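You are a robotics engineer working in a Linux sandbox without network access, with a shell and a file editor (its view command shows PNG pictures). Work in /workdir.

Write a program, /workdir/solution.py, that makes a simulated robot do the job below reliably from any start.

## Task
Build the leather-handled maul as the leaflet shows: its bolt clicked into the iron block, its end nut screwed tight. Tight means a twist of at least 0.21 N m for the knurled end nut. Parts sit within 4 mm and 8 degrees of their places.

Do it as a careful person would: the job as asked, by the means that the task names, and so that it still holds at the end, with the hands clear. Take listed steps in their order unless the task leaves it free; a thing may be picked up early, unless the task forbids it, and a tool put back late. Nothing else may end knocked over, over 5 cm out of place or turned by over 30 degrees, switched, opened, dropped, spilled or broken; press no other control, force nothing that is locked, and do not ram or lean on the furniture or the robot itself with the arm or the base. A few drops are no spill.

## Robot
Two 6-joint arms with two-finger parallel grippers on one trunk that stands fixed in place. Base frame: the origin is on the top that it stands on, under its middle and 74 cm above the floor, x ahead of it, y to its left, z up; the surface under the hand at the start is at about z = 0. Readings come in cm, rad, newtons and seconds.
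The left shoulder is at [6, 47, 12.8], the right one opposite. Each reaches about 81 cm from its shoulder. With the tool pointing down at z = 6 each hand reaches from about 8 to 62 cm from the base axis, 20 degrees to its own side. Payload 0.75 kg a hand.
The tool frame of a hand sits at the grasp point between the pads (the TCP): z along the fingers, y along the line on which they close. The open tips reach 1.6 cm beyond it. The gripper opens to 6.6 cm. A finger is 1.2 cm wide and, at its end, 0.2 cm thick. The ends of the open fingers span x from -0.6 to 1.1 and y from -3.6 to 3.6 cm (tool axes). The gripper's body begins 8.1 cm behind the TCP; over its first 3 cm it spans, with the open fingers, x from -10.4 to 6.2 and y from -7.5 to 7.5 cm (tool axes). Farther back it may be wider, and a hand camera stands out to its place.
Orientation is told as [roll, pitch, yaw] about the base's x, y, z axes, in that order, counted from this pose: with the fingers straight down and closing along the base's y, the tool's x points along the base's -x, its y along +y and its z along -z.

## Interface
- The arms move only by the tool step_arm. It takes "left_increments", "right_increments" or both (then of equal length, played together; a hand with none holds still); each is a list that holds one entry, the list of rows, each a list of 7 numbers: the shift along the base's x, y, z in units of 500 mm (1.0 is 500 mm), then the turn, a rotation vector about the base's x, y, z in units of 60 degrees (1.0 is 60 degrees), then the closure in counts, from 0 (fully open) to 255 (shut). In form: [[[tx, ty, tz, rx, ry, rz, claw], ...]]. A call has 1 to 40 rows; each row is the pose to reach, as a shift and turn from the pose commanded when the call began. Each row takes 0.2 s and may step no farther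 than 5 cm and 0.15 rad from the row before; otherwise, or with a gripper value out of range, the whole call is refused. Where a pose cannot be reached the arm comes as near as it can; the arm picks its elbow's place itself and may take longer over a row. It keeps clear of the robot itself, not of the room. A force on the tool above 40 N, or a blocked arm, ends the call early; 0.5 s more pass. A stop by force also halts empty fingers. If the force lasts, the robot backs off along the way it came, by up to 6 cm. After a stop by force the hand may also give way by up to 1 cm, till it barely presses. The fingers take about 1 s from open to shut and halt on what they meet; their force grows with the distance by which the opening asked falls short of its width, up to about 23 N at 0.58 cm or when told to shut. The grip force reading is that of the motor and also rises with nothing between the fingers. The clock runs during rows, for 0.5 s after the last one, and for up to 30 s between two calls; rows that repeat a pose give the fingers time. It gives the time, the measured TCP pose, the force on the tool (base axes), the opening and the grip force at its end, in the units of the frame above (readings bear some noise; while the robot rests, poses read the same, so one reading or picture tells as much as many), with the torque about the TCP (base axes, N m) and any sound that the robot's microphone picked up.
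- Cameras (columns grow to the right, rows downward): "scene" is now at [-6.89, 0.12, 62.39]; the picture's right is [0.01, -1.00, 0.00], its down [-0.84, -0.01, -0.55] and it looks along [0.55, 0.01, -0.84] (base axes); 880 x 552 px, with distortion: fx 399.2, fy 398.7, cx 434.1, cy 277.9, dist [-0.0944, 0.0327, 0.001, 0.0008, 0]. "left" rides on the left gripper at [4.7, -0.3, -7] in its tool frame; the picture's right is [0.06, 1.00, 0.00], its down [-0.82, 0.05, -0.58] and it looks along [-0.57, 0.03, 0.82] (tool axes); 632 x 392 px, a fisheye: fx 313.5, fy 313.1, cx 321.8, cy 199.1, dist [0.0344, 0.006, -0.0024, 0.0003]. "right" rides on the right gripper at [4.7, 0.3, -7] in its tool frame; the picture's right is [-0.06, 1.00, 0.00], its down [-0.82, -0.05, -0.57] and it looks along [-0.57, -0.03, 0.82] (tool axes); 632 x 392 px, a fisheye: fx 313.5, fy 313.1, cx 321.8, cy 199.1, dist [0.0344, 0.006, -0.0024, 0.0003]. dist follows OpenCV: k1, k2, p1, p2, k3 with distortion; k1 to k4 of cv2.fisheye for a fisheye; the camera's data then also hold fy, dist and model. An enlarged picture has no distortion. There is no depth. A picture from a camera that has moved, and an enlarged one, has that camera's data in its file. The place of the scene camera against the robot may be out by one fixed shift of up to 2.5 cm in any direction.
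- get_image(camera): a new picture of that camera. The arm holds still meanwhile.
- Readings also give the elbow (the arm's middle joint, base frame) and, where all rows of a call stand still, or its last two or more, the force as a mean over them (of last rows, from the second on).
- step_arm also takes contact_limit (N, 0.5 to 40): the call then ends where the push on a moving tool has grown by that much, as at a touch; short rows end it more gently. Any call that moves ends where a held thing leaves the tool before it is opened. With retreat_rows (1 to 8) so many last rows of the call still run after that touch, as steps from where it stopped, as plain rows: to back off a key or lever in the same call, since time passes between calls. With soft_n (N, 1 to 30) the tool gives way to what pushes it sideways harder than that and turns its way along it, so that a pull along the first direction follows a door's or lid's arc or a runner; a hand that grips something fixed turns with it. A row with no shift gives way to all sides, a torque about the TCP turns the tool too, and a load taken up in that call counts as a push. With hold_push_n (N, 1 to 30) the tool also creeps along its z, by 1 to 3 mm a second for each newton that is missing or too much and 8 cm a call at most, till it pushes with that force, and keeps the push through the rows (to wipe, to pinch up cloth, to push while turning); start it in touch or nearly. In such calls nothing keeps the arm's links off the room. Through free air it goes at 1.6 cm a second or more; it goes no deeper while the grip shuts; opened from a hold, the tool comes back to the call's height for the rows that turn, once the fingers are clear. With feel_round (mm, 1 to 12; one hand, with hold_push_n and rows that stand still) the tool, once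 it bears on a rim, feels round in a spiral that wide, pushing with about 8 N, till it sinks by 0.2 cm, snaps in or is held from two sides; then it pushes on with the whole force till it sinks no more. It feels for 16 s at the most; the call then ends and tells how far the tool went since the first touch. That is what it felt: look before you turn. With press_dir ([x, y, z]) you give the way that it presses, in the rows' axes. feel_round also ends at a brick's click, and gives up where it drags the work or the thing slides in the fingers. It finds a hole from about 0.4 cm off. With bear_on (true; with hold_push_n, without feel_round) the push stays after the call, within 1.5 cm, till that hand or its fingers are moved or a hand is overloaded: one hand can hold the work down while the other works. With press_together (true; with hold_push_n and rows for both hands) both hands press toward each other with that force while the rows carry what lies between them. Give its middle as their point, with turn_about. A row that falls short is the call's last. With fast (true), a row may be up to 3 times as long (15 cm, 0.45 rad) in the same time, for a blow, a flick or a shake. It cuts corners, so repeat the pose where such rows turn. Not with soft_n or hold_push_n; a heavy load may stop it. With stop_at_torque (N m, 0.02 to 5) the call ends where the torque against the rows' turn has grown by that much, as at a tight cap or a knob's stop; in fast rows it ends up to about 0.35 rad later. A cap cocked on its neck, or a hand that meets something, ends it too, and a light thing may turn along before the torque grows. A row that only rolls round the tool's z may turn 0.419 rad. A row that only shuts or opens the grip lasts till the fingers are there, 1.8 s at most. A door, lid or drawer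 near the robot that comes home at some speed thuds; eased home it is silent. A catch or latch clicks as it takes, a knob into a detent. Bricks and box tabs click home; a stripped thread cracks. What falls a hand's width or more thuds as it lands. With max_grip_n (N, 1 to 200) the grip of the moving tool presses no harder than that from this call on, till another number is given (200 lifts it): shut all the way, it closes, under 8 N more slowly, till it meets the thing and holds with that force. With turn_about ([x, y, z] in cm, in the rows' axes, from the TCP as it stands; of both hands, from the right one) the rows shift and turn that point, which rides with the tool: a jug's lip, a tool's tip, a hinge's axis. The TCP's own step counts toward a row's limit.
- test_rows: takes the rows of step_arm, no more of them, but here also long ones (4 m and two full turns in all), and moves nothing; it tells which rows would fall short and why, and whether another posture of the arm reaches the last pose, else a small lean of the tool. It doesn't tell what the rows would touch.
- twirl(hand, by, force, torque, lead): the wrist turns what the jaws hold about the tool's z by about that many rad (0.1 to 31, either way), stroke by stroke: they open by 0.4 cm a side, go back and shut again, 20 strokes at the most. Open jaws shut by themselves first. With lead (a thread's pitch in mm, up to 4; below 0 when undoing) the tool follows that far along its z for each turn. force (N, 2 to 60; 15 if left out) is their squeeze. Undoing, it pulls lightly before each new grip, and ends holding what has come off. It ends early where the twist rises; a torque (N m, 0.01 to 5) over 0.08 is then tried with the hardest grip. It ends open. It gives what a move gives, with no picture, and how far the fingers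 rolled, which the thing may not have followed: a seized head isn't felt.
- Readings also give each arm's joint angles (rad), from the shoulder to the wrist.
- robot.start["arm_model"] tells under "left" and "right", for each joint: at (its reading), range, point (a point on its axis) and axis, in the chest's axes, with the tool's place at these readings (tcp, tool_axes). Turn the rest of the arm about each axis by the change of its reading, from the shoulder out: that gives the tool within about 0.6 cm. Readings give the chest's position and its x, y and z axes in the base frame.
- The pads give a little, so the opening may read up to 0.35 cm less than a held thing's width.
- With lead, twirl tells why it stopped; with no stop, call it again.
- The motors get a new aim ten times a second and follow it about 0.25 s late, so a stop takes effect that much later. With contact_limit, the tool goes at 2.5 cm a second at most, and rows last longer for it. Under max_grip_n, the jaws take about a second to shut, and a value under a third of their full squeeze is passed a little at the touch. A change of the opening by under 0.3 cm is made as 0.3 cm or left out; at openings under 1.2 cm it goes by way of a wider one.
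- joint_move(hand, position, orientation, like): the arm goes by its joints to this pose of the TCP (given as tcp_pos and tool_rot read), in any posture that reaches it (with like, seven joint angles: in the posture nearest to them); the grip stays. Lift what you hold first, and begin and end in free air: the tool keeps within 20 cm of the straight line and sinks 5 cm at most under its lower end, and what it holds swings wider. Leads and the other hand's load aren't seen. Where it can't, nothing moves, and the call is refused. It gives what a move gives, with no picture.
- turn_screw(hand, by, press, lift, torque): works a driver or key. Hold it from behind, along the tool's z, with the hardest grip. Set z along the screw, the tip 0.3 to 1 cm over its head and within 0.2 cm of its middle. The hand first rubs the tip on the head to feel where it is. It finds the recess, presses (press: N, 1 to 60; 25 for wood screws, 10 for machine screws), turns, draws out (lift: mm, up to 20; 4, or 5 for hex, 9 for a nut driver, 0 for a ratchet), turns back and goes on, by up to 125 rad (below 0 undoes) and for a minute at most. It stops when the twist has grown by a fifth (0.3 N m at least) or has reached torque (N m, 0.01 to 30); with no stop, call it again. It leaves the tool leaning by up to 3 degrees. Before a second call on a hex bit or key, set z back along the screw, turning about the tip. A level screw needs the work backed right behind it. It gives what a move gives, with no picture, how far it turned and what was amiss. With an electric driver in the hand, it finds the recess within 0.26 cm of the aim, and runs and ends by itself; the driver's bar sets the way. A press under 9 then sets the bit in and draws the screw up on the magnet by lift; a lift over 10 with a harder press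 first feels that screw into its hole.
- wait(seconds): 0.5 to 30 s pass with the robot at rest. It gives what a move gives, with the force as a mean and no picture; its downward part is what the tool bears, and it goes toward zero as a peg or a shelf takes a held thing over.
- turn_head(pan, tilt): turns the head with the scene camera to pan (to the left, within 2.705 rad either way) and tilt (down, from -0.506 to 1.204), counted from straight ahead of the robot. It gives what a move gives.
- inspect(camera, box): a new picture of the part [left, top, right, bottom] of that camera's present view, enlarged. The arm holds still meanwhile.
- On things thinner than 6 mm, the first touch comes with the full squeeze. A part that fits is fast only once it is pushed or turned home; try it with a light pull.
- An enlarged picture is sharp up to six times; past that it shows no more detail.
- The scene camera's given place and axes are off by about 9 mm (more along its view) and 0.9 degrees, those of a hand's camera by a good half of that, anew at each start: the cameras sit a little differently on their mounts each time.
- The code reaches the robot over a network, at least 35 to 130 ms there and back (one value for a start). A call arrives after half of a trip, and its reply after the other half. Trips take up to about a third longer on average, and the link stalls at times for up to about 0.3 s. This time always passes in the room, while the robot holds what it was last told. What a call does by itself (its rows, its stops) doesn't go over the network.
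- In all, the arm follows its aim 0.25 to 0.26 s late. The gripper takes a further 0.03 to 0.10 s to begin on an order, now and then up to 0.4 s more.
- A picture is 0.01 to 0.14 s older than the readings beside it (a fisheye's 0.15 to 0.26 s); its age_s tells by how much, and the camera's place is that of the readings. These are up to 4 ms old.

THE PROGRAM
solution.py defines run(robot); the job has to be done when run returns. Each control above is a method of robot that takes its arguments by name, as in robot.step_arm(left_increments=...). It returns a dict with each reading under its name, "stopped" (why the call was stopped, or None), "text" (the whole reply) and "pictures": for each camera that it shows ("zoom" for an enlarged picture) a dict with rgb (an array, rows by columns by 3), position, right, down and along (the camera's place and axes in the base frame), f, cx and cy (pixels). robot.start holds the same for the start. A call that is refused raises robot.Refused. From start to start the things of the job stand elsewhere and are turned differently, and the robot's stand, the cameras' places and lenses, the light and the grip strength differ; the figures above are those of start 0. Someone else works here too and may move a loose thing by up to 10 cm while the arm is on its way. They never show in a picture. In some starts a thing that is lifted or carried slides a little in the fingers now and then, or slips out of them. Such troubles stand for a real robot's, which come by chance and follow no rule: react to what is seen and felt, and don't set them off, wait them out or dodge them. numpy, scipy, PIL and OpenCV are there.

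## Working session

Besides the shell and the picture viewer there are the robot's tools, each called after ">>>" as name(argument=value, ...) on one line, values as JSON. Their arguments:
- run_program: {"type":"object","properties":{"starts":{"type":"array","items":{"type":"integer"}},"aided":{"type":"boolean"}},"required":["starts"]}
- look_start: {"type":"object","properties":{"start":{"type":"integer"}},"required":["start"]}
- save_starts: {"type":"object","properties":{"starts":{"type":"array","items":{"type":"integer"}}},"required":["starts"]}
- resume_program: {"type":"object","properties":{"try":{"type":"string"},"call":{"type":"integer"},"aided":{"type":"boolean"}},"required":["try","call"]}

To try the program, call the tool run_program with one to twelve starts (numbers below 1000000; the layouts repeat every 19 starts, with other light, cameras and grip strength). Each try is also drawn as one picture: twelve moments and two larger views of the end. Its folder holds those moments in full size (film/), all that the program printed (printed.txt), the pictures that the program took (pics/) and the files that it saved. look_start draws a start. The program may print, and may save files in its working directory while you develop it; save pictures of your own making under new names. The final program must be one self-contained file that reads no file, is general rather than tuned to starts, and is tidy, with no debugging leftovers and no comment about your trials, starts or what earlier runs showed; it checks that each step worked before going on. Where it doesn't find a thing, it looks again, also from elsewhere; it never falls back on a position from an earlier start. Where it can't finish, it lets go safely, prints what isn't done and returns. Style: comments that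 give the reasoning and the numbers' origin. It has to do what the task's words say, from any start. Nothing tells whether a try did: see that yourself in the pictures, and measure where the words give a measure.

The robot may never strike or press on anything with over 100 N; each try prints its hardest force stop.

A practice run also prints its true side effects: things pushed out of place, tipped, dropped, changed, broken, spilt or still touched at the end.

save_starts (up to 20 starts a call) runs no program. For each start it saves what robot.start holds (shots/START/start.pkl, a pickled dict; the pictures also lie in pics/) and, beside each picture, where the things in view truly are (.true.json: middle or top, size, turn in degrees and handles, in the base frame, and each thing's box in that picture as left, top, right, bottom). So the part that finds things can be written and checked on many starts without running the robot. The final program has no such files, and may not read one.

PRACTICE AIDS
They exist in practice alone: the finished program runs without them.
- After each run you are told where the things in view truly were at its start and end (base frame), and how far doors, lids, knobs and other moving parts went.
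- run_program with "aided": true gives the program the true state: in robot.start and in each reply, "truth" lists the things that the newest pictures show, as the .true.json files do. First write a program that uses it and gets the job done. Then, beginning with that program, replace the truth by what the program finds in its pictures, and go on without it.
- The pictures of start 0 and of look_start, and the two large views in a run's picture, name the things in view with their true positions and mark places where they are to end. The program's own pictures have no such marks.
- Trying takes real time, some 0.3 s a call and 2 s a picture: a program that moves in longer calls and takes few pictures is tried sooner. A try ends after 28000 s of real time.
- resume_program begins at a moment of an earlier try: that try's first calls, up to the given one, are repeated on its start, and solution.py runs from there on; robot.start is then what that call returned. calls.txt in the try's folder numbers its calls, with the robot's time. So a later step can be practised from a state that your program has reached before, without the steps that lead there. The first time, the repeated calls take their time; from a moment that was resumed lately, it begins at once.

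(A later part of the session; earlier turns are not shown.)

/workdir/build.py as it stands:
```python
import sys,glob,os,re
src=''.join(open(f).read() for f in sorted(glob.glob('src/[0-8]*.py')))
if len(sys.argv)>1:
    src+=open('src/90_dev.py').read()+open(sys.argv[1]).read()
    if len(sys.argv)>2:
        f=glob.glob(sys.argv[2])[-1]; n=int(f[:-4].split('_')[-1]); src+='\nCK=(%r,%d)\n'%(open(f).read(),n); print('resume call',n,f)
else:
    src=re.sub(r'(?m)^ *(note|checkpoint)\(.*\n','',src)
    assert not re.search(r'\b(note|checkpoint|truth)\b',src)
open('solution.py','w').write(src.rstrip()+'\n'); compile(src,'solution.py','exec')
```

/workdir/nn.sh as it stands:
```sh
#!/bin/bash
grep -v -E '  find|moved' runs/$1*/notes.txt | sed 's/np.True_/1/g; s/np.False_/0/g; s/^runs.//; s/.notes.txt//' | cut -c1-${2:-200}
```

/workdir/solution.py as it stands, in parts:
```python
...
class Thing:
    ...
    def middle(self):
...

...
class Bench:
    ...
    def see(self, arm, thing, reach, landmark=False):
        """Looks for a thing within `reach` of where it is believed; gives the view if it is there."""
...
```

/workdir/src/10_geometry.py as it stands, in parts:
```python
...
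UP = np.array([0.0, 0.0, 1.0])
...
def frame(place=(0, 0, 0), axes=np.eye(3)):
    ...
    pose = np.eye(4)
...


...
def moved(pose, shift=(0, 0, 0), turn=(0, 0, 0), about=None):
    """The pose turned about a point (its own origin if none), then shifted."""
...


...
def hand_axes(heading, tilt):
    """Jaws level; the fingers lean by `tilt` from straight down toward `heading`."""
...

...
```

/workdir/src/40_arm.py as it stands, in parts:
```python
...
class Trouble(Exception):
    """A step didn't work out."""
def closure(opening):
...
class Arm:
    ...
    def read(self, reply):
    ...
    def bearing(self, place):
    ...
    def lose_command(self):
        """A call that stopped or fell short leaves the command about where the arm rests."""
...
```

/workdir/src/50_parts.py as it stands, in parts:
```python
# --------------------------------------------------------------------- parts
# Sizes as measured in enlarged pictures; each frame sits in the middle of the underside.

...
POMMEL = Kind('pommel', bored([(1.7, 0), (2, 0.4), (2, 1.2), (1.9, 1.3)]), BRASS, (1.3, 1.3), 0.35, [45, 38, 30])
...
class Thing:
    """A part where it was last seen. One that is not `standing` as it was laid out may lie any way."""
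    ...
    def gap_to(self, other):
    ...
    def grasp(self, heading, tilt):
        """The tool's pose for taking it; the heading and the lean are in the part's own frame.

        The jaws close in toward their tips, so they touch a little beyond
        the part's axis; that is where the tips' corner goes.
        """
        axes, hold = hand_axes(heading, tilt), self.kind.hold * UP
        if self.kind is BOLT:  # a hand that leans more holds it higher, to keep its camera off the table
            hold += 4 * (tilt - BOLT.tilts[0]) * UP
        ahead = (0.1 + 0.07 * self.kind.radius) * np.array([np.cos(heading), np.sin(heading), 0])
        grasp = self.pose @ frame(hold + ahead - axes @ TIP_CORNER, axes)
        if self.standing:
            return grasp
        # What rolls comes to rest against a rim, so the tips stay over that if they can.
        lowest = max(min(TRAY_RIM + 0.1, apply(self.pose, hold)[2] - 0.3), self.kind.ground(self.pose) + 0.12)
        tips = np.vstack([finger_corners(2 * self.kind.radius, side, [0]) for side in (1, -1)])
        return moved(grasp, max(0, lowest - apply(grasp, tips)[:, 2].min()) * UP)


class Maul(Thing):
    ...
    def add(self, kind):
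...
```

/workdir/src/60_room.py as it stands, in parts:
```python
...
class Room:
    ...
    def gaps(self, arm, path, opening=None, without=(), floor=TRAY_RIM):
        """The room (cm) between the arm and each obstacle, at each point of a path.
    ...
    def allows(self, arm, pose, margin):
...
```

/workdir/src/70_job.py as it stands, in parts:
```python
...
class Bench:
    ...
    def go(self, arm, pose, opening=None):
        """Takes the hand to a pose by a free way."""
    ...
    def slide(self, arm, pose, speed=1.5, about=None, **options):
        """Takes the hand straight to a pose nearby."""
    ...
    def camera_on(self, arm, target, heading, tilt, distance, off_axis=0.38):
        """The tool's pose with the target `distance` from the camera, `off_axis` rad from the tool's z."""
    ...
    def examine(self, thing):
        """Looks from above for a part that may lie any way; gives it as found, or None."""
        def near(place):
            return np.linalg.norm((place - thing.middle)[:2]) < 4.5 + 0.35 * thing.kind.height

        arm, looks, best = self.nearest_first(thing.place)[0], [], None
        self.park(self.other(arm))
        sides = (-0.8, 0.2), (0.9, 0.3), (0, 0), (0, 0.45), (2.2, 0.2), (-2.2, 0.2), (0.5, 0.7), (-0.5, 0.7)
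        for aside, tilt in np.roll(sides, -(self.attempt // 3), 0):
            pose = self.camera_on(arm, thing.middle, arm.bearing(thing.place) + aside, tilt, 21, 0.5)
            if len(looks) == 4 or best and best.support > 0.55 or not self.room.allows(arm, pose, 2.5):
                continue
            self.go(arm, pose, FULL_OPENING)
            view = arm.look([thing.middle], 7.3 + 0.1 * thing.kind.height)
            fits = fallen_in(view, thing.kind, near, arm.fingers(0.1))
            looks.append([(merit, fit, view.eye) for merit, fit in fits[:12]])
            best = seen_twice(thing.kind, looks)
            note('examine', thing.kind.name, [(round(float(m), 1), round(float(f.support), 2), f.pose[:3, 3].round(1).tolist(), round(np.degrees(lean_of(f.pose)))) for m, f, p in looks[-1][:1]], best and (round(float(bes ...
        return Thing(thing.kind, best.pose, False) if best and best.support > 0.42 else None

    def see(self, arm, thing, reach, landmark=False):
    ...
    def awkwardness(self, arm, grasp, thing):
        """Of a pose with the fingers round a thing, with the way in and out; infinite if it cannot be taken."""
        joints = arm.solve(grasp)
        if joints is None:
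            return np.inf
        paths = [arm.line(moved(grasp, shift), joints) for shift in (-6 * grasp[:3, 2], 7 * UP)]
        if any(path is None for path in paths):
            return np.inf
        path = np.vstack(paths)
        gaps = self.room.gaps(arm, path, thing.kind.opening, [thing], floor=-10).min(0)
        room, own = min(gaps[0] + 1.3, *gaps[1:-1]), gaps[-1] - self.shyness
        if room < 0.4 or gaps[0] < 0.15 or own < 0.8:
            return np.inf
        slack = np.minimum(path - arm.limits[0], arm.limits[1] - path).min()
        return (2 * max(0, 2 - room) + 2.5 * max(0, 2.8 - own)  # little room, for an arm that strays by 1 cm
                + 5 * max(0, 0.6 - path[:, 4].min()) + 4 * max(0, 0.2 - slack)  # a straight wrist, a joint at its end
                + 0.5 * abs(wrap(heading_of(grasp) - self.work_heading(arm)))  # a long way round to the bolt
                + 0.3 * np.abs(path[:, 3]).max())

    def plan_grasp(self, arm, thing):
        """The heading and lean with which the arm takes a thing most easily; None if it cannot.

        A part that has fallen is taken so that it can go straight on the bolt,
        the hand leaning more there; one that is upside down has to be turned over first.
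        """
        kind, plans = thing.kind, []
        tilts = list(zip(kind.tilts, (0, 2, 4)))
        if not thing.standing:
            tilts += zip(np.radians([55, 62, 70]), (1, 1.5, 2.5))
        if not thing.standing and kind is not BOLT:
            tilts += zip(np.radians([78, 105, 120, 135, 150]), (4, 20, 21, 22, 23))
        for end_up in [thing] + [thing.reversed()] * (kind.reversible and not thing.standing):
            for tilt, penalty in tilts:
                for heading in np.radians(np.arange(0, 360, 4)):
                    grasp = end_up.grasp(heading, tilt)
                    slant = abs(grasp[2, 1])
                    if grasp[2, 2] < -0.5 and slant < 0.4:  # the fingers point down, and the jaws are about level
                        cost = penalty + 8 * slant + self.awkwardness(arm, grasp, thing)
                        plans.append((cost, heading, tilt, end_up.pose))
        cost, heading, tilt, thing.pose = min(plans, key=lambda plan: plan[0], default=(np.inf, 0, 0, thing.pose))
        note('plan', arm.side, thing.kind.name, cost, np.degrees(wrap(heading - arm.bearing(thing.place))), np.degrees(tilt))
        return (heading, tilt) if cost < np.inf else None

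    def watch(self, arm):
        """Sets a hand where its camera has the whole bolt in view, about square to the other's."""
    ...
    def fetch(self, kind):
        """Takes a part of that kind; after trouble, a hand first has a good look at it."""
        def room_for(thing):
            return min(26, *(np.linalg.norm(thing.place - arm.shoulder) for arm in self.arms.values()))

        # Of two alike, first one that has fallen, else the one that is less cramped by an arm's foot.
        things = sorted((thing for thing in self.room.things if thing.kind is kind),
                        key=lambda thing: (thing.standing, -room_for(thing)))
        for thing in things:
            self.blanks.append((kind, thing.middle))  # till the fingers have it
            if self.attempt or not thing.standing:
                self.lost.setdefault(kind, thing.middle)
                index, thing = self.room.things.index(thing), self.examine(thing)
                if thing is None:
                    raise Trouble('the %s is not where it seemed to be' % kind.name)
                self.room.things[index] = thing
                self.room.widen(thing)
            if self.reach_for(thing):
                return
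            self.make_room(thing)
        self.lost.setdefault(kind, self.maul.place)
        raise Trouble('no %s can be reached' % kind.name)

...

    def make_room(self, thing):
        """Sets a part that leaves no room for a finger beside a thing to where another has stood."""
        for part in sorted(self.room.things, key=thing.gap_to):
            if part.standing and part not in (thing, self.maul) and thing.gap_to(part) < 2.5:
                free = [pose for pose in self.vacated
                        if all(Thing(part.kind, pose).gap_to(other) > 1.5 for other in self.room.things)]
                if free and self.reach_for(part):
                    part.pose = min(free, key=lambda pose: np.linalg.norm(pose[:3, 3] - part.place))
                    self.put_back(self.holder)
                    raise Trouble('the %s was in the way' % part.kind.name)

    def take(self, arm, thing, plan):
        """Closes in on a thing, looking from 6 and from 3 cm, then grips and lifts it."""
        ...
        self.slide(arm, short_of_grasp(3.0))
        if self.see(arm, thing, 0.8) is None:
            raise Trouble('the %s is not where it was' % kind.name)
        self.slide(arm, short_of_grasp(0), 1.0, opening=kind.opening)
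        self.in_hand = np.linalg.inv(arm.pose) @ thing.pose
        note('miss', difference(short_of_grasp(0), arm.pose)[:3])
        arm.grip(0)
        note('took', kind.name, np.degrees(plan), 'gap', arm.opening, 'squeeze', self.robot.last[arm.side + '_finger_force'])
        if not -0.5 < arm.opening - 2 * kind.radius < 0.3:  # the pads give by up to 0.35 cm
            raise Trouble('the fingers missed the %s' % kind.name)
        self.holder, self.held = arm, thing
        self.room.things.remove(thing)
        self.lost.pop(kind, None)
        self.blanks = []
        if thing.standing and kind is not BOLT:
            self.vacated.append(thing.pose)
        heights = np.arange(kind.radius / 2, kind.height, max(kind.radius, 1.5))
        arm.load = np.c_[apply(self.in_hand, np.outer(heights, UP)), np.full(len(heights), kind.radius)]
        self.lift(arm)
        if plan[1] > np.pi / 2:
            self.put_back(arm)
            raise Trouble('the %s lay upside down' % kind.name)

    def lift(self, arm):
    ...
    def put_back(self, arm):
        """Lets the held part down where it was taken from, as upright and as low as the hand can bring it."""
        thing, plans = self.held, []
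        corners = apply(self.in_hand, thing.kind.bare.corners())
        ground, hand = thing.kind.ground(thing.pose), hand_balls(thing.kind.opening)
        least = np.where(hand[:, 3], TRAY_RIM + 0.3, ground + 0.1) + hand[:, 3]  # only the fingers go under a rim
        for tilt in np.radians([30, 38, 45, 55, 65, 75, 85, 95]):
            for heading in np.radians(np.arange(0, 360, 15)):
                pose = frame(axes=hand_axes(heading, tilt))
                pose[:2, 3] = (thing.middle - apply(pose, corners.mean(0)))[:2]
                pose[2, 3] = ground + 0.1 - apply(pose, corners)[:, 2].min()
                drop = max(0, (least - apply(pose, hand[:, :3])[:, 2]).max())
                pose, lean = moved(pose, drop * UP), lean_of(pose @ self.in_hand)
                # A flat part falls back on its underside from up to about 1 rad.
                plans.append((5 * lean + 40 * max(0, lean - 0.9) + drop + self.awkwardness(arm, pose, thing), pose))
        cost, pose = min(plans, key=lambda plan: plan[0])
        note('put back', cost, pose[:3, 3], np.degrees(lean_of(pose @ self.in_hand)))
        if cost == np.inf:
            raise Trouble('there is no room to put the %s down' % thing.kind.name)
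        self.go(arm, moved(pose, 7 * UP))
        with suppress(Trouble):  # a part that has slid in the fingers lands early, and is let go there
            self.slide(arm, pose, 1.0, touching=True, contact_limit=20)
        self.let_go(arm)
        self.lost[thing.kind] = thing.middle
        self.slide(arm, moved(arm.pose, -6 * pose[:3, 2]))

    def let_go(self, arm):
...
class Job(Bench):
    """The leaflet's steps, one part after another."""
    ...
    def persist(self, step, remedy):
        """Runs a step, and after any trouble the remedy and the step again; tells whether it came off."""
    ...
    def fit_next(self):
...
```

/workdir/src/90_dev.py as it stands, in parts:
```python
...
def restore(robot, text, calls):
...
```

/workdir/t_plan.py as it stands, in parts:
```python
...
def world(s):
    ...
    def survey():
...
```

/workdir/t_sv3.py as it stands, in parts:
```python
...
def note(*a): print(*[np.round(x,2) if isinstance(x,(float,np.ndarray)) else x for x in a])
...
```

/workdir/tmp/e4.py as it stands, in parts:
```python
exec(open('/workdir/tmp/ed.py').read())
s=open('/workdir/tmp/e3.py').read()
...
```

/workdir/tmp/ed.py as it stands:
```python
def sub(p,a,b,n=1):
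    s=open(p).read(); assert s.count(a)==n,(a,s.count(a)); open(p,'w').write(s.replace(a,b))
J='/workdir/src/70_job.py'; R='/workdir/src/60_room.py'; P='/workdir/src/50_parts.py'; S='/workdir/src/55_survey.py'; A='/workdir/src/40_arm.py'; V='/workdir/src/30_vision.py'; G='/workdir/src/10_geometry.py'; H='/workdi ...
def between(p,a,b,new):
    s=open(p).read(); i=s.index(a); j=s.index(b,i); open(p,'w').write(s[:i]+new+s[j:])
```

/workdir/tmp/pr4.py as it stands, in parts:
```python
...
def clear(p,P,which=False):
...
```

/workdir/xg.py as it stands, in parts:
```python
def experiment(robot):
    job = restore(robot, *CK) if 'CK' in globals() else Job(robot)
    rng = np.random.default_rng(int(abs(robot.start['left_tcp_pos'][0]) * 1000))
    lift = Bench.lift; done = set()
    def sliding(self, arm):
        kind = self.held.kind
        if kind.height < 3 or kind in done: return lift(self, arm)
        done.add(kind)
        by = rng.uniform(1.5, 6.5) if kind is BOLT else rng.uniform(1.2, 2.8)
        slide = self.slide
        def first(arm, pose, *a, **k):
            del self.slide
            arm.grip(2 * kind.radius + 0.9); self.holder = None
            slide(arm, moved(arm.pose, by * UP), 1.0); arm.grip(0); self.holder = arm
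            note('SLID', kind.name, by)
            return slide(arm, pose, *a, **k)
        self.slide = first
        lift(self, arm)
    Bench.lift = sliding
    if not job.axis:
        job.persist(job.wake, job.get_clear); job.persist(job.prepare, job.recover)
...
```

```bash
cd /workdir && cat > tmp/e5.py <<'E'
exec(open('/workdir/tmp/ed.py').read())
sub(P,'''        the part's axis; that is where the tips' corner goes.
        """
        axes, hold = hand_axes(heading, tilt), self.kind.hold * UP
''','''        the part's axis; that is where the tips' corner goes. A hand that leans
        back is reaching toward its own foot: it pinches 20 degrees off the middle, which friction allows.
        """
        axes, hold = hand_axes(heading, tilt), self.kind.hold * UP
''')
sub(P,'''        ahead = (0.1 + 0.07 * self.kind.radius) * np.array([np.cos(heading), np.sin(heading), 0])
''','''        beyond = 0.1 + 0.07 * self.kind.radius if tilt > 0 else 0.34 * self.kind.radius
        ahead = beyond * np.array([np.cos(heading), np.sin(heading), 0])
''')
sub(J,'''        sides = (-0.8, 0.2), (0.9, 0.3), (0, 0), (0, 0.45), (2.2, 0.2), (-2.2, 0.2), (0.5, 0.7), (-0.5, 0.7)
        for aside, tilt in np.roll(sides, -(self.attempt // 3), 0):
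            pose = self.camera_on(arm, thing.middle, arm.bearing(thing.place) + aside, tilt, 21, 0.5)
            if len(looks) == 4 or best and best.support > 0.55 or not self.room.allows(arm, pose, 2.5):
                continue
''','''        sides = [(-0.8, 0.2), (0.9, 0.3), (0, 0), (0, 0.45), (2.2, 0.2), (-2.2, 0.2), (0.5, 0.7), (-0.5, 0.7),
                 (1.6, 0.1), (-1.6, 0.1)]
        for aside, tilt in np.roll(sides, -(self.attempt // 3), 0):
            poses = [self.camera_on(arm, thing.middle, arm.bearing(thing.place) + aside, tilt, distance, 0.5)
                     for distance in (21, 25)]
            pose = next((pose for pose in poses if self.room.allows(arm, pose, 2.5)), None)
            if pose is None or len(looks) == 4 or best and best.support > 0.55:
                continue
''')
sub(J,"if room < 0.4 or gaps[0] < 0.15 or own < 0.8:","if room < 0.4 or gaps[0] < 0.15 or own < 0.3:")
sub(J,'''                + 5 * max(0, 0.6 - path''','''                + 20 * (own < 0.8)  # the arm may well stop short of that
                + 5 * max(0, 0.6 - path''')
sub(J,'''        the hand leaning more there; one that is upside down has to be turned over first.
''','''        the hand leaning more there. One that is upside down has to be turned over
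        first, and one at the arm's foot, which only a hand that leans back reaches, moved away.
''')
sub(J,"tilts += zip(np.radians([78, 105, 120, 135, 150]), (4, 20, 21, 22, 23))","tilts += zip(np.radians([78, -12, -6, 105, 120, 135, 150]), (4, 18, 18, 20, 21, 22, 23))")
sub(J,'''    def make_room(self, thing):''','''    def free(self, kind, poses):
        """Those of the poses at which a part would stand with room for a finger all round."""
        return [pose for pose in poses if all(Thing(kind, pose).gap_to(other) > 1.5 for other in self.room.things)]

    def make_room(self, thing):''')
sub(J,'''                free = [pose for pose in self.vacated
                        if all(Thing(part.kind, pose).gap_to(other) > 1.5 for other in self.room.things)]
''','''                free = self.free(part.kind, self.vacated)
''')
sub(J,'''        if plan[1] > np.pi / 2:
            self.put_back(arm)
            raise Trouble('the %s lay upside down' % kind.name)
''','''        if plan[1] < 0:  # to the table between the arm's foot and the mast, where the trays don't reach
            thing.pose = self.free(kind, [frame(arm.shoulder * (1, 0.55, 0)), *self.vacated])[0]
        if not 0 < plan[1] < np.pi / 2:
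            self.put_back(arm)
            raise Trouble('the %s had to be set down for a better hold' % kind.name)
''')
sub(J,"for tilt in np.radians([30, 38, 45, 55, 65, 75, 85, 95]):","for tilt in np.radians([-6, 30, 38, 45, 55, 65, 75, 85, 95]):")
sub(J,"if not -0.5 < arm.opening - 2 * kind.radius < 0.3:  # the pads give by up to 0.35 cm","if not -0.6 < arm.opening - 2 * kind.radius < 0.3:  # the pads give by up to 0.35 cm")
E
python3 tmp/e5.py && cat > tmp/foot4.py <<'E'
import sys; sys.path.insert(0,'/workdir')
from t_plan import *
import re
offs=[]
for f in sorted(glob.glob('runs/035*/notes.txt')):
    m=re.findall(r'offsets right \[([^\]]*)\]',open(f).read())
    if m: offs.append(tuple(float(x) for x in m[-1].split()))
job=world(11); job.survey(); arm=job.arms['right']; job.watch(job.arms['left'])
job.room.things=[job.maul]
b=np.radians(26); out=np.array([np.cos(b),np.sin(b),0])
N=[]; lib.note=lambda *a: N.append(a)
for o in offs:
    arm.offsets=np.radians(o); r=[]
    for d in (10,10.6,11.3,12,13,14):
        th=Thing(POMMEL,frame(arm.shoulder*(1,1,0)+d*out),False); t=time.time()
        job.plan_grasp(arm,th); r.append('%.1f: c%.0f h%.0f t%.0f'%(d,*N[-1][3:]))
    print(o,' | '.join(r),'%.1fs'%(time.time()-t),flush=True)
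E
python3 tmp/foot4.py
```

```text
(3.82, -0.03, 0.29, -3.42, -3.15, -4.36) 10.0: cinf h-26 t45 | 10.6: cinf h-26 t45 | 11.3: cinf h-26 t45 | 12.0: c43 h14 t-12 | 13.0: c21 h10 t-12 | 14.0: c19 h2 t-12 3.2s
(-2.17, -0.54, 0.79, 0.26, 1.66, -1.24) 10.0: c23 h2 t-12 | 10.6: c22 h2 t-12 | 11.3: c21 h2 t-12 | 12.0: c21 h2 t-12 | 13.0: c9 h158 t38 | 14.0: c5 h154 t45 3.0s
(0.0, -0.3, 0.39, -0.85, 0.39, 1.98) 10.0: cinf h-26 t45 | 10.6: c43 h-2 t-12 | 11.3: c22 h-2 t-12 | 12.0: c21 h2 t-12 | 13.0: c21 h2 t-12 | 14.0: c6 h-158 t45 3.5s
(0.0, 0.47, -0.29, 1.83, -1.21, 1.75) 10.0: cinf h-26 t45 | 10.6: cinf h-26 t45 | 11.3: c44 h-6 t-12 | 12.0: c22 h-6 t-12 | 13.0: c20 h2 t-12 | 14.0: c20 h14 t-12 3.5s
(1.51, -0.06, 0.26, -3.62, 1.21, -1.73) 10.0: c44 h10 t-12 | 10.6: c23 h10 t-12 | 11.3: c21 h6 t-12 | 12.0: c21 h-6 t-12 | 13.0: c21 h-14 t-12 | 14.0: c5 h158 t45 3.5s
```

```bash
cd /workdir && python3 - <<'E'
import glob
fs=sorted(glob.glob('runs/033_start87/pics/*_zoom.png'),key=lambda f:int(f.split('/')[-1].split('_')[0]))
c=[l.split()[0] for l in open('runs/033_start87/calls.txt') if 'inspect' in l]
print(len(fs),len(c),[x for f,x in zip(fs,c) if '463_' in f])
E
ls runs/035_start87/ck*
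cat > xh.py <<'E'
def experiment(robot):
    if robot.start['time'] > 100:
        job = restore(robot, *CK); CALLS[0] = RES
        robot.start = dict(robot.start, pictures=robot.get_image(camera='scene')['pictures'])
        for arm in job.arms.values():
            arm.read(robot.start); arm.lose_command(); arm.claw = closure(arm.opening)
        while job.to_do[0] is not POMMEL:
            kind = job.to_do.pop(0); job.maul.add(kind)
            job.room.things.remove(next(t for t in job.room.things if t.kind is kind))
        job.watcher = None; job.lost[POMMEL] = np.array([12.6, -34.1, 0.7])
        first = [1]
        def step():
            if first: first.pop(); raise Trouble('MOVED')
            job.fit_next()
        job.persist(step, job.recover); job.persist(job.put_away, job.get_clear)
        return
    job = Job(robot); rng = np.random.default_rng(int(abs(robot.start['left_tcp_pos'][0]) * 1000))
    job.persist(job.wake, job.get_clear); job.persist(job.prepare, job.recover)
    job.to_do.remove(POMMEL); job.to_do.insert(0, POMMEL)
    arm = job.arms['right']
    for rep in range(2):
        old = next(t for t in job.room.things if t.kind is POMMEL); thing = job.examine(old); job.room.things[job.room.things.index(old)] = thing
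        job.watch(job.arms['left'])
        def best(thing):
            return min((job.awkwardness(arm, thing.grasp(h, -.21), thing), h) for h in np.radians(np.arange(0, 360, 4)))
        c, h = best(thing); note('PLACE from', thing.place, c)
        def place(self, arm_):
            b = rng.uniform(0.6, 2.0); out = np.array([np.cos(b), np.sin(b), 0])
            for d in np.arange(10, 14, .2):
                t = Thing(POMMEL, frame(arm.shoulder * (1, 1, 0) + d * out), False); c, h = best(t)
                if c < (22 if rep else 8): break
            pose = t.grasp(h, -.21); note('PLACE', d, b, c)
            self.go(arm, moved(pose, 7 * UP)); self.slide(arm, pose, 1.0, touching=True); self.let_go(arm); self.slide(arm, moved(arm.pose, -6 * pose[:3, 2]))
            del self.put_back
        job.put_back = lambda a: place(job, a)
        first = [1]
        def step():
            if first: first.pop(); job.take(arm, thing, (h, -.21))
            job.fetch(POMMEL)
        ok = job.persist(step, job.recover); print('fetched', ok, job.attempt); note('FETCHED', ok, job.attempt)
        if not ok: break
        job.put_back(job.holder); job.attempt = 0; job.survey(); job.lost.clear()
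    job.persist(job.put_away, job.get_clear)
E
```

```text
291 291 ['416']
runs/035_start87/ck_cal_52.txt
runs/035_start87/ck_left09_392.txt
runs/035_start87/ck_left10_329.txt
runs/035_start87/ck_left11_201.txt
runs/035_start87/ck_left12_168.txt
```

```bash
cd /workdir && sed -i 's/(22 if rep else 8)/(40 if rep else 12)/' xh.py && echo "RES = 416" >> xh.py && python3 build.py xh.py 'runs/035_start87/ck_left09*'
```

```text
resume call 392 runs/035_start87/ck_left09_392.txt
```

>>> resume_program(try="033_start87", call=416)

```text
start 87: the program ran to its end; ended at 1938 s after 232 calls; force stops 0; side effects: none; picture: runs/036_start87/film.png
truly, at the start (base frame, cm): iron block middle [33.3, -6.0, 1.8], turned 142.0 degrees; nylon maul head middle [35.1, 11.0, 3.2], turned -90.0 degrees; brass end plate middle [25.8, 25.5, 0.9], turned -90.0 degrees; brass end plate middle [25.8, 17.5, 0.9], turned -90.0 degrees; silver ferrule middle [25.8, 10.0, 1.2], turned -90.0 degrees; steel core weight middle [35.3, 18.0, 3.1], turned -90.0 degrees; tan leather grip ring middle [34.8, -21.5, 1.2], turned -90.0 degrees; black leather grip ring middle [26.3, -21.5, 1.2], turned -90.0 degrees; black leather grip ring middle [34.8, -35.5, 1.2], turned -90.0 degrees; red leather grip ring middle [34.8, -28.5, 1.2], turned -90.0 degrees; tan leather grip ring middle [26.3, -28.5, 1.2], turned -90.0 degrees; brass pommel middle [12.6, -34.1, 0.7], turned 35.0 degrees; long hex bolt middle [35.3, 25.5, 10.6], turned -90.0 degrees; knurled end nut middle [30.8, -42.0, 1.4], turned -90.0 degrees; head parts tray middle [30.3, 18.0, 0.9], turned -90.0 degrees; grip parts tray middle [30.3, -31.5, 0.7], turned -90.0 degrees
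truly, at the end (base frame, cm): iron block middle [33.3, -6.0, 1.8], turned 142.0 degrees; nylon maul head middle [33.3, -6.0, 7.3], turned -105.0 degrees; brass end plate middle [33.3, -6.0, 4.1], turned -47.0 degrees; brass end plate middle [33.3, -5.9, 10.6], turned -96.0 degrees; silver ferrule middle [33.3, -6.0, 11.8], turned -95.0 degrees; steel core weight middle [33.3, -6.0, 7.2], turned -42.0 degrees; tan leather grip ring middle [33.2, -6.0, 13.3], turned -43.0 degrees; black leather grip ring middle [33.2, -5.9, 18.1], turned -60.0 degrees; black leather grip ring middle [33.3, -5.9, 14.9], turned -140.0 degrees; red leather grip ring middle [33.3, -6.0, 16.5], turned -130.0 degrees; tan leather grip ring middle [33.2, -6.0, 19.7], turned -46.0 degrees; brass pommel middle [15.5, -42.3, 0.7], turned 32.0 degrees; long hex bolt middle [33.3, -6.0, 12.4], turned -98.0 degrees; knurled end nut middle [30.8, -42.0, 1.4], turned -90.0 degrees; grip parts tray middle [30.3, -31.5, 0.7], turned -90.0 degrees; head parts tray middle [30.3, 18.0, 0.9], turned -90.0 degrees
Trouble: MOVED.
Trouble: the pommel is out of reach.
Trouble: the pommel is not where it was.
Trouble: the pommel is out of reach.
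Trouble: the pommel is not where it seemed to be.
Trouble: the pommel is not where it seemed to be.
Trouble: the pommel is out of reach.
Trouble: the pommel is not where it was.
```

```bash
cd /workdir && ./nn.sh 036 190 | grep -v "lost\|iron block\|socket" | head -60
```

```text
[417] TROUBLE MOVED 
[432] survey [('end n', 0.82, [30.4, -43.9, 0.4]), ('pomme', 0.69, [14.8, -44.3, 0.3], 'lying'), ('iron ', 0.66, [33.4, -6.3, 0.0])]
[439] examine pommel [(14.6, 0.72, [14.9, -42.5, -0.0], 0)] None []
[442] examine pommel [(18.3, 0.79, [15.1, -42.6, -0.0], 0)] (0.79, [15.0, -42.6, -0.0], 0) []
[444] plan right pommel 44.15 9.85 -12.0
[446] see pommel 0.75 [-0.04 -0.1  -0.02] z -0.02 lean 2.18
[446] plan right pommel inf -25.77 45.0
[446] TROUBLE the pommel is out of reach 
[456] survey [('end n', 0.88, [31.5, -44.1, 0.4]), ('iron ', 0.66, [33.7, -6.4, -0.0]), ('pomme', 0.62, [19.9, -24.2, 1.8], 'lying')]
[462] examine pommel [(2.5, 0.39, [20.5, -20.7, 2.5], 127)] None []
[464] examine pommel [(3.2, 0.44, [23.3, -20.0, 3.0], 144)] (0.41, [19.6, -22.5, 2.5], 106) []
[466] examine pommel [(2.2, 0.41, [19.3, -24.5, 2.0], 73)] (0.41, [19.1, -25.1, 2.5], 73) []
[468] examine pommel [(3.6, 0.45, [20.4, -24.4, 3.2], 123)] (0.45, [20.4, -24.5, 3.0], 123) []
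[470] plan right pommel 21.44 122.69 105.0
[472] see pommel 0.05 [-0.07 -0.87  1.28] z 1.28 lean 121.81
[472] TROUBLE the pommel is not where it was 
[488] survey [('end n', 0.82, [30.4, -43.9, 0.4]), ('pomme', 0.66, [20.5, -40.8, 3.2], 'lying'), ('iron ', 0.66, [33.4, -6.3, -0.0])]
[495] examine pommel [(2.8, 0.43, [19.3, -37.2, 2.2], 73)] None []
[497] examine pommel [(3.2, 0.44, [18.3, -43.5, 2.3], 64)] (0.43, [19.1, -37.7, 2.3], 62) []
[499] examine pommel [(5.7, 0.47, [15.5, -42.8, 0.5], 5)] (0.43, [19.1, -37.7, 2.3], 62) []
[502] examine pommel [(8.2, 0.52, [15.3, -42.2, 0.4], 2)] (0.52, [15.3, -42.5, 0.3], 2) []
[504] plan right pommel 43.74 10.42 -12.0
[506] see pommel 0.77 [-0.38 -0.09 -0.35] z -0.35 lean 2.08
[506] plan right pommel inf -26.04 45.0
[506] TROUBLE the pommel is out of reach 
[522] survey [('end n', 0.85, [31.5, -44.1, 0.4]), ('iron ', 0.65, [33.7, -6.4, 0.0]), ('pomme', 0.64, [19.7, -32.8, 2.4], 'lying')]
[528] examine pommel [(3.2, 0.42, [19.7, -33.4, 2.6], 94)] None []
[530] examine pommel [(3.1, 0.44, [19.1, -29.2, 2.4], 69)] (0.42, [19.8, -33.9, 2.8], 94) []
[532] examine pommel [(3.2, 0.44, [20.9, -31.6, 3.2], 126)] (0.42, [19.8, -33.9, 2.8], 94) []
[535] examine pommel [(0.7, 0.35, [19.4, -30.9, 2.3], 81)] (0.42, [19.8, -33.9, 2.8], 94) []
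[535] TROUBLE the pommel is not where it seemed to be 
[558] survey [('end n', 0.83, [30.5, -43.9, 0.4]), ('iron ', 0.65, [33.1, -5.9, -0.0]), ('pomme', 0.59, [47.2, -15.4, 1.9], 'lying')]
[564] examine pommel [(3.5, 0.39, [48.1, -12.0, 2.8], 78)] None []
[566] examine pommel [(4.7, 0.55, [44.5, -19.0, 3.3], 71)] (0.39, [48.5, -12.1, 2.7], 78) []
[568] examine pommel [(5.1, 0.54, [42.5, -12.4, 2.1], 48)] (0.39, [48.5, -12.1, 2.7], 78) []
[570] examine pommel [(5.4, 0.53, [48.5, -18.3, 2.8], 113)] (0.39, [48.5, -12.1, 2.7], 78) []
[570] TROUBLE the pommel is not where it seemed to be 
[593] survey [('end n', 0.82, [30.5, -43.9, 0.4]), ('iron ', 0.67, [33.4, -6.3, 0.0]), ('pomme', 0.55, [14.6, -44.0, 0.8], 'lying')]
[600] examine pommel [(15.7, 0.73, [15.0, -42.5, -0.0], 1)] None []
[603] examine pommel [(18.2, 0.78, [15.1, -42.6, 0.0], 0)] (0.78, [15.1, -42.6, 0.0], 0) []
[605] plan right pommel 44.23 10.02 -12.0
[607] see pommel 0.75 [-0.01 -0.02 -0.  ] z -0.0 lean 2.21
[607] plan right pommel inf -25.89 45.0
[607] TROUBLE the pommel is out of reach 
[631] survey [('end n', 0.87, [31.5, -44.1, 0.4]), ('iron ', 0.66, [33.7, -6.4, 0.0]), ('pomme', 0.57, [47.4, -1.3, 1.2], 'lying')]
[637] examine pommel [(6.2, 0.55, [46.5, 0.6, 1.9], 75)] None []
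[639] examine pommel [(4.7, 0.52, [44.9, -1.0, 1.6], 74)] (0.55, [46.3, 0.6, 1.9], 75) []
[640] plan left pommel 6.59 25.05 78.0
[642] see pommel 0.54 [-0.1  -0.61  0.84] z 0.84 lean 74.46
[642] plan left pommel 7.02 21.48 78.0
[644] see pommel 0.53 [0.05 0.54 0.06] z 0.9 lean 72.68
[646] see pommel 0.32 [ 0.1  -0.36  0.08] z 0.98 lean 70.3
[646] TROUBLE the pommel is not where it was 
[648] END real 2565.05 robot 1938.5
```

```bash
cd /workdir && python3 - <<'E'
import re,glob
res=[]
for f in sorted(glob.glob('runs/02[4-9]*/notes.txt')+glob.glob('runs/03[015]*/notes.txt')):
    last=None;ms=[]
    for l in open(f):
        m=re.match(r'\[\d+\] examine (.*?) \[(.*?)\] (None|\((.*?),.*?\], (\d+)\))',l)
        if m:
            last=(m.group(1)[:5],m.group(4),m.group(5)); mm=re.match(r'\(([\d.]+)',m.group(2)); ms.append(float(mm.group(1)) if mm else 0)
        elif last and (' took ' in l or 'TROUBLE' in l):
            res.append((last[0],'TOOK' if ' took ' in l else l.split('TROUBLE')[1].strip()[-16:],last[1],last[2],ms,f[5:16])); last=None; ms=[]
for r in sorted(res,key=lambda r:(r[1]!='TOOK',r[0],str(r[2]))):
    if r[2] and (r[1]!='TOOK' or float(r[2])<0.62): print(*r)
print(sum(r[1]=='TOOK' for r in res))
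E
```

```text
bolt TOOK 0.6 86 [9.8, 6.1, 8.8] 027_start46
bolt TOOK 0.6 93 [11.1, 5.0] 027_start49
bolt TOOK 0.61 95 [18.8, 25.7] 035_start87
tan r TOOK 0.58 1 [13.4, 13.1] 029_start54
bolt not where it was 0.54 87 [6.9, 3.9, 2.6, 9.6] 027_start47
bolt not where it was 0.59 100 [27.7, 14.9] 035_start87
bolt the measured one 0.61 99 [9.7, 11.6] 027_start46
bolt not where it was 0.62 93 [9.4, 5.6, 10.9] 027_start43
bolt not where it was 0.62 101 [7.5, 1.4] 027_start46
bolt not where it was 0.64 86 [14.3, 9.8, 3.1, 10.1] 027_start46
bolt not where it was 0.64 97 [3.3, 8.0] 027_start48
bolt not where it was 0.73 95 [5.4, 12.8] 027_start43
bolt not where it was 0.74 95 [7.1, 13.2] 027_start43
bolt not where it was 0.76 95 [25.6, 15.6] 028_start43
core   it seemed to be 0.34 54 [1.4, 3.9, 3.3, 1.2] 029_start64
core   it seemed to be 0.37 76 [1.5, 1.1, 3.2, 3.8] 029_start64
core   it seemed to be 0.37 63 [0.4, 1.7, 1.7, 0] 031_start64
core   it seemed to be 0.39 71 [1.8, 3.4, 1.4, 3.7] 031_start64
core  not where it was 0.48 91 [3.6, 0.5, 3.7, 0.4] 029_start64
core  t can be reached 0.72 90 [9.9, 14.2] 029_start64
core  t can be reached 0.72 90 [9.3, 14.4] 029_start64
57
```

```bash
cd /workdir && cat > tmp/e6.py <<'E'
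exec(open('/workdir/tmp/ed.py').read())
sub(P,"0.34 * self.kind.radius","0.4 * self.kind.radius")
sub(P,"it pinches 20 degrees off the middle","it pinches 24 degrees off the middle")
sub(J,"or own < 0.3:","or own < 0:")
sub(J,'''        return Thing(thing.kind, best.pose, False) if best and best.support > 0.42 else None
''','''        # A tray's corner or a drawing on the leaflet can be borne out by up to 0.55.
        if best and best.support > 0.6:
            self.blanks.pop()
        elif not best or best.support < 0.48 or best.pose[0, 3] > self.room.clear_to:
            raise Trouble('the %s is not where it seemed to be' % thing.kind.name)
        return Thing(thing.kind, best.pose, False)
''')
sub(J,"or best and best.support > 0.55:","or best and best.support > 0.6:")
sub(J,"gives it as found, or None.","gives it as found.")
sub(J,'''                if thing is None:
                    raise Trouble('the %s is not where it seemed to be' % kind.name)
''','')
sub(J,"  # till the fingers have it","  # till a hand has it, or has seen it clearly")
E
python3 tmp/e6.py && sed -i 's/        old = next(t for t in job.room.things if t.kind is POMMEL); thing/        job.blanks.append(0); old = next(t for t in job.room.things if t.kind is POMMEL); thing/; s/job.room.things\[job.room.things.index(old)\] = thing/job.room.things[job.room.things.index(old)] = thing; job.blanks = []/' xh.py && python3 build.py xh.py 'runs/035_start87/ck_left09*'
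```

```text
resume call 392 runs/035_start87/ck_left09_392.txt
```

```bash
cd /workdir && cat > tmp/e7.py <<'E'
exec(open('/workdir/tmp/ed.py').read())
between(J,"        # A tray's corner or a drawing","    def see(",'''        found = best and Thing(thing.kind, best.pose, False)
        if found and best.support > 0.6:  # a tray's corner or a drawing on the leaflet gets up to 0.55
            self.blanks.pop()
        elif not found or best.support < 0.48 or found.middle[0] > self.room.clear_to:
            raise Trouble('the %s is not where it seemed to be' % thing.kind.name)
        return found

''')
E
python3 tmp/e7.py && python3 build.py && python3 tmp/lint.py; awk 'length>120' solution.py;  python3 build.py xh.py 'runs/035_start87/ck_left09*'
```

```text
unused def run
unused local edges {'_eye'}
resume call 392 runs/035_start87/ck_left09_392.txt
```

>>> run_program(starts=[85,82,58,55])

```text
start 85: the program ran to its end; ended at 950 s after 293 calls; force stops 1, the hardest at 46 N; side effects: none; picture: runs/037_start85/film.png
truly, at the start (base frame, cm): iron block middle [33.2, 7.1, 1.8], turned -2.0 degrees; nylon maul head middle [30.8, 21.0, 3.2], turned -90.0 degrees; brass end plate middle [21.4, 35.5, 0.9], turned -90.0 degrees; brass end plate middle [21.5, 27.5, 0.9], turned -90.0 degrees; silver ferrule middle [21.5, 20.0, 1.2], turned -90.0 degrees; steel core weight middle [31.0, 28.0, 3.1], turned -90.0 degrees; tan leather grip ring middle [31.5, -12.7, 1.2], turned -95.0 degrees; black leather grip ring middle [23.0, -12.1, 1.2], turned -95.0 degrees; black leather grip ring middle [30.4, -26.7, 1.2], turned -95.0 degrees; red leather grip ring middle [30.9, -19.7, 1.2], turned -95.0 degrees; tan leather grip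 ring middle [22.4, -19.0, 1.2], turned -95.0 degrees; brass pommel middle [21.8, -26.5, 1.1], turned -95.0 degrees; long hex bolt middle [30.9, 35.5, 10.6], turned -90.0 degrees; knurled end nut middle [25.9, -32.9, 1.4], turned -95.0 degrees; leaflet middle [52.3, 2.8, 13.3], turned -93.0 degrees; head parts tray middle [26.0, 28.0, 0.9], turned -90.0 degrees
truly, at the end (base frame, cm): iron block middle [33.2, 7.1, 1.8], turned -2.0 degrees; nylon maul head middle [30.8, 21.0, 3.2], turned -90.0 degrees; brass end plate middle [21.4, 35.5, 0.9], turned -90.0 degrees; brass end plate middle [21.5, 27.5, 0.9], turned -90.0 degrees; silver ferrule middle [21.5, 20.0, 1.2], turned -90.0 degrees; steel core weight middle [31.0, 28.0, 3.1], turned -90.0 degrees; tan leather grip ring middle [31.3, -12.8, 1.2], turned -95.0 degrees; black leather grip ring middle [22.8, -12.1, 1.2], turned -95.0 degrees; black leather grip ring middle [30.2, -26.8, 1.2], turned -94.0 degrees; red leather grip ring middle [30.8, -19.7, 1.2], turned -95.0 degrees; tan leather grip ring middle [22.3, -19.1, 1.2], turned -95.0 degrees; brass pommel middle [2.0, -37.4, 0.7], turned 2.0 degrees; long hex bolt middle [30.9, 35.5, 10.6], turned -90.0 degrees; knurled end nut middle [25.7, -32.9, 1.4], turned -94.0 degrees; head parts tray middle [26.0, 28.0, 0.9], turned -90.0 degrees; grip parts tray middle [26.0, -22.4, 0.7], turned -95.0 degrees
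Trouble: the fingers missed the pommel.
fetched True 1
Trouble: the fingers missed the pommel.
Trouble: the fingers missed the pommel.
Trouble: the fingers missed the pommel.
Trouble: no pommel can be reached.
Trouble: no pommel can be reached.
Trouble: no pommel can be reached.
Trouble: no pommel can be reached.
Trouble: no pommel can be reached.
fetched False 7

start 82: the program ran to its end; ended at 887 s after 278 calls; force stops 0; side effects: none; picture: runs/037_start82/film.png
truly, at the start (base frame, cm): iron block middle [32.3, -10.6, 1.8], turned 8.0 degrees; nylon maul head middle [30.1, 6.0, 3.2], turned -90.0 degrees; brass end plate middle [20.8, 20.5, 0.9], turned -90.0 degrees; brass end plate middle [20.8, 12.5, 0.9], turned -90.0 degrees; silver ferrule middle [20.8, 5.0, 1.2], turned -90.0 degrees; steel core weight middle [30.3, 13.0, 3.1], turned -90.0 degrees; tan leather grip ring middle [29.8, -26.5, 1.2], turned -90.0 degrees; black leather grip ring middle [21.3, -26.5, 1.2], turned -90.0 degrees; black leather grip ring middle [29.8, -40.5, 1.2], turned -90.0 degrees; red leather grip ring middle [29.8, -33.5, 1.2], turned -90.0 degrees; tan leather grip ring middle [21.3, -33.5, 1.2], turned -90.0 degrees; brass pommel middle [21.3, -41.0, 1.1], turned -90.0 degrees; long hex bolt middle [30.3, 20.5, 10.6], turned -90.0 degrees; knurled end nut middle [25.8, -47.0, 1.4], turned -90.0 degrees; head parts tray middle [25.3, 13.0, 0.9], turned -90.0 degrees; grip parts tray middle [25.3, -36.5, 0.7], turned -90.0 degrees
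truly, at the end (base frame, cm): iron block middle [32.3, -10.6, 1.8], turned 8.0 degrees; nylon maul head middle [30.1, 6.0, 3.2], turned -90.0 degrees; brass end plate middle [20.8, 20.5, 0.9], turned -90.0 degrees; brass end plate middle [20.8, 12.5, 0.9], turned -90.0 degrees; silver ferrule middle [20.8, 5.0, 1.2], turned -90.0 degrees; steel core weight middle [30.3, 13.0, 3.1], turned -90.0 degrees; tan leather grip ring middle [29.3, -26.4, 1.2], turned -92.0 degrees; black leather grip ring middle [20.8, -26.2, 1.2], turned -92.0 degrees; black leather grip ring middle [29.0, -40.4, 1.2], turned -91.0 degrees; red leather grip ring middle [29.1, -33.4, 1.2], turned -91.0 degrees; tan leather grip ring middle [20.7, -33.2, 1.2], turned -91.0 degrees; brass pommel middle [4.9, -37.7, 0.7], turned 102.0 degrees; long hex bolt middle [30.3, 20.5, 10.6], turned -90.0 degrees; knurled end nut middle [24.9, -46.8, 1.4], turned -91.0 degrees; grip parts tray middle [24.5, -36.3, 0.7], turned -91.0 degrees; head parts tray middle [25.3, 13.0, 0.9], turned -90.0 degrees
Trouble: the fingers missed the pommel.
fetched True 1
Trouble: the fingers missed the pommel.
Trouble: the fingers missed the pommel.
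Trouble: the right arm fell short.
Trouble: the right arm fell short.
Trouble: no pommel can be reached.
Trouble: no pommel can be reached.
Trouble: no pommel can be reached.
Trouble: no pommel can be reached.
fetched False 7

start 58: the program ran to its end; ended at 396 s after 147 calls; force stops 1, the hardest at 55 N; side effects: none; picture: runs/037_start58/film.png
truly, at the start (base frame, cm): iron block middle [38.6, -7.1, 1.8], turned -109.0 degrees; nylon maul head middle [35.1, 11.0, 3.2], turned -90.0 degrees; brass end plate middle [25.8, 25.5, 0.9], turned -90.0 degrees; brass end plate middle [25.8, 17.5, 0.9], turned -90.0 degrees; silver ferrule middle [25.8, 10.0, 1.2], turned -90.0 degrees; steel core weight middle [35.3, 18.0, 3.1], turned -90.0 degrees; tan leather grip ring middle [33.9, -21.5, 1.2], turned -90.0 degrees; black leather grip ring middle [25.4, -21.6, 1.2], turned -90.0 degrees; black leather grip ring middle [34.0, -35.5, 1.2], turned -90.0 degrees; red leather grip ring middle [33.9, -28.5, 1.2], turned -90.0 degrees; tan leather grip ring middle [25.4, -28.6, 1.2], turned -90.0 degrees; brass pommel middle [10.1, -32.5, 0.7], turned -36.0 degrees; long hex bolt middle [35.3, 25.5, 10.6], turned -90.0 degrees; knurled end nut middle [30.0, -42.0, 1.4], turned -90.0 degrees; head parts tray middle [30.3, 18.0, 0.9], turned -90.0 degrees; grip parts tray middle [29.4, -31.6, 0.7], turned -90.0 degrees
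truly, at the end (base frame, cm): iron block middle [38.6, -7.1, 1.8], turned -109.0 degrees; nylon maul head middle [35.1, 11.0, 3.2], turned -90.0 degrees; brass end plate middle [25.8, 25.5, 0.9], turned -90.0 degrees; brass end plate middle [25.8, 17.5, 0.9], turned -90.0 degrees; silver ferrule middle [25.8, 10.0, 1.2], turned -90.0 degrees; steel core weight middle [35.3, 18.0, 3.1], turned -90.0 degrees; tan leather grip ring middle [33.9, -21.5, 1.2], turned -90.0 degrees; black leather grip ring middle [25.4, -21.6, 1.2], turned -90.0 degrees; black leather grip ring middle [34.0, -35.5, 1.2], turned -90.0 degrees; red leather grip ring middle [33.9, -28.5, 1.2], turned -90.0 degrees; tan leather grip ring middle [25.4, -28.6, 1.2], turned -90.0 degrees; brass pommel middle [14.3, -38.8, 0.7], turned -151.0 degrees; long hex bolt middle [35.3, 25.5, 10.6], turned -90.0 degrees; knurled end nut middle [30.0, -42.0, 1.4], turned -90.0 degrees; grip parts tray middle [29.4, -31.6, 0.7], turned -90.0 degrees; head parts tray middle [30.3, 18.0, 0.9], turned -90.0 degrees
Trouble: the fingers missed the pommel.
fetched True 1
Trouble: the pommel is not where it was.
fetched True 1

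start 55: the program ran to its end; ended at 238 s after 97 calls; force stops 0; side effects: none; picture: runs/037_start55/film.png
truly, at the start (base frame, cm): iron block middle [25.1, 0.1, 1.8], turned -144.0 degrees; nylon maul head middle [25.1, 16.0, 3.2], turned -90.0 degrees; brass end plate middle [15.8, 30.5, 0.9], turned -90.0 degrees; brass end plate middle [15.8, 22.5, 0.9], turned -90.0 degrees; silver ferrule middle [15.8, 15.0, 1.2], turned -90.0 degrees; steel core weight middle [25.3, 23.0, 3.1], turned -90.0 degrees; tan leather grip ring middle [25.6, -17.3, 1.2], turned -94.0 degrees; black leather grip ring middle [17.1, -16.7, 1.2], turned -94.0 degrees; black leather grip ring middle [24.6, -31.3, 1.2], turned -94.0 degrees; red leather grip ring middle [25.1, -24.3, 1.2], turned -94.0 degrees; tan leather grip ring middle [16.6, -23.7, 1.2], turned -94.0 degrees; brass pommel middle [1.5, -32.6, 0.7], turned 25.0 degrees; long hex bolt middle [25.3, 30.5, 10.6], turned -90.0 degrees; knurled end nut middle [20.2, -37.5, 1.4], turned -94.0 degrees; leaflet middle [45.5, 6.3, 13.3], turned -89.0 degrees; head parts tray middle [20.3, 23.0, 0.9], turned -90.0 degrees
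truly, at the end (base frame, cm): iron block middle [25.1, 0.1, 1.8], turned -144.0 degrees; nylon maul head middle [25.1, 16.0, 3.2], turned -90.0 degrees; brass end plate middle [15.8, 30.5, 0.9], turned -90.0 degrees; brass end plate middle [15.8, 22.5, 0.9], turned -90.0 degrees; silver ferrule middle [15.8, 15.0, 1.2], turned -90.0 degrees; steel core weight middle [25.3, 23.0, 3.1], turned -90.0 degrees; tan leather grip ring middle [25.6, -17.3, 1.2], turned -94.0 degrees; black leather grip ring middle [17.2, -16.7, 1.2], turned -94.0 degrees; black leather grip ring middle [24.7, -31.3, 1.2], turned -94.0 degrees; red leather grip ring middle [25.2, -24.3, 1.2], turned -94.0 degrees; tan leather grip ring middle [16.7, -23.7, 1.2], turned -94.0 degrees; brass pommel middle [9.6, -36.1, 1.4], turned 105.0 degrees; long hex bolt middle [25.3, 30.5, 10.6], turned -90.0 degrees; knurled end nut middle [20.3, -37.5, 1.4], turned -94.0 degrees; grip parts tray middle [20.4, -27.0, 0.7], turned -94.0 degrees; head parts tray middle [20.3, 23.0, 0.9], turned -90.0 degrees
Trouble: the fingers missed the pommel.
fetched True 1
 self.held.kind.name)
<run_path>.Trouble: the pommel slipped out of the fingers
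```

>>> resume_program(try="033_start87", call=416)

```text
start 87: the program ran to its end; ended at 1553 s after 180 calls; force stops 0; side effects: none; picture: runs/038_start87/film.png
truly, at the start (base frame, cm): iron block middle [33.3, -6.0, 1.8], turned 142.0 degrees; nylon maul head middle [35.1, 11.0, 3.2], turned -90.0 degrees; brass end plate middle [25.8, 25.5, 0.9], turned -90.0 degrees; brass end plate middle [25.8, 17.5, 0.9], turned -90.0 degrees; silver ferrule middle [25.8, 10.0, 1.2], turned -90.0 degrees; steel core weight middle [35.3, 18.0, 3.1], turned -90.0 degrees; tan leather grip ring middle [34.8, -21.5, 1.2], turned -90.0 degrees; black leather grip ring middle [26.3, -21.5, 1.2], turned -90.0 degrees; black leather grip ring middle [34.8, -35.5, 1.2], turned -90.0 degrees; red leather grip ring middle [34.8, -28.5, 1.2], turned -90.0 degrees; tan leather grip ring middle [26.3, -28.5, 1.2], turned -90.0 degrees; brass pommel middle [12.6, -34.1, 0.7], turned 35.0 degrees; long hex bolt middle [35.3, 25.5, 10.6], turned -90.0 degrees; knurled end nut middle [30.8, -42.0, 1.4], turned -90.0 degrees; head parts tray middle [30.3, 18.0, 0.9], turned -90.0 degrees; grip parts tray middle [30.3, -31.5, 0.7], turned -90.0 degrees
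truly, at the end (base frame, cm): iron block middle [33.3, -6.0, 1.8], turned 142.0 degrees; nylon maul head middle [33.3, -6.0, 7.3], turned -105.0 degrees; brass end plate middle [33.3, -6.0, 4.1], turned -47.0 degrees; brass end plate middle [33.3, -5.9, 10.6], turned -96.0 degrees; silver ferrule middle [33.3, -6.0, 11.8], turned -95.0 degrees; tan leather grip ring middle [33.2, -6.0, 13.3], turned -43.0 degrees; black leather grip ring middle [33.2, -5.9, 18.1], turned -60.0 degrees; black leather grip ring middle [33.3, -5.9, 14.9], turned -140.0 degrees; red leather grip ring middle [33.3, -6.0, 16.5], turned -130.0 degrees; tan leather grip ring middle [33.2, -6.0, 19.7], turned -46.0 degrees; brass pommel middle [15.5, -42.3, 0.7], turned 32.0 degrees; long hex bolt middle [33.3, -6.0, 12.4], turned -98.0 degrees; knurled end nut middle [30.8, -42.0, 1.4], turned -90.0 degrees; grip parts tray middle [30.3, -31.5, 0.7], turned -90.0 degrees; head parts tray middle [30.3, 18.0, 0.9], turned -90.0 degrees
Trouble: MOVED.
Trouble: the right arm fell short.
Trouble: the pommel is out of reach.
Trouble: the pommel is out of reach.
Trouble: the pommel is out of reach.
Trouble: the pommel is out of reach.
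Trouble: the pommel is out of reach.
Trouble: the pommel is out of reach.
```

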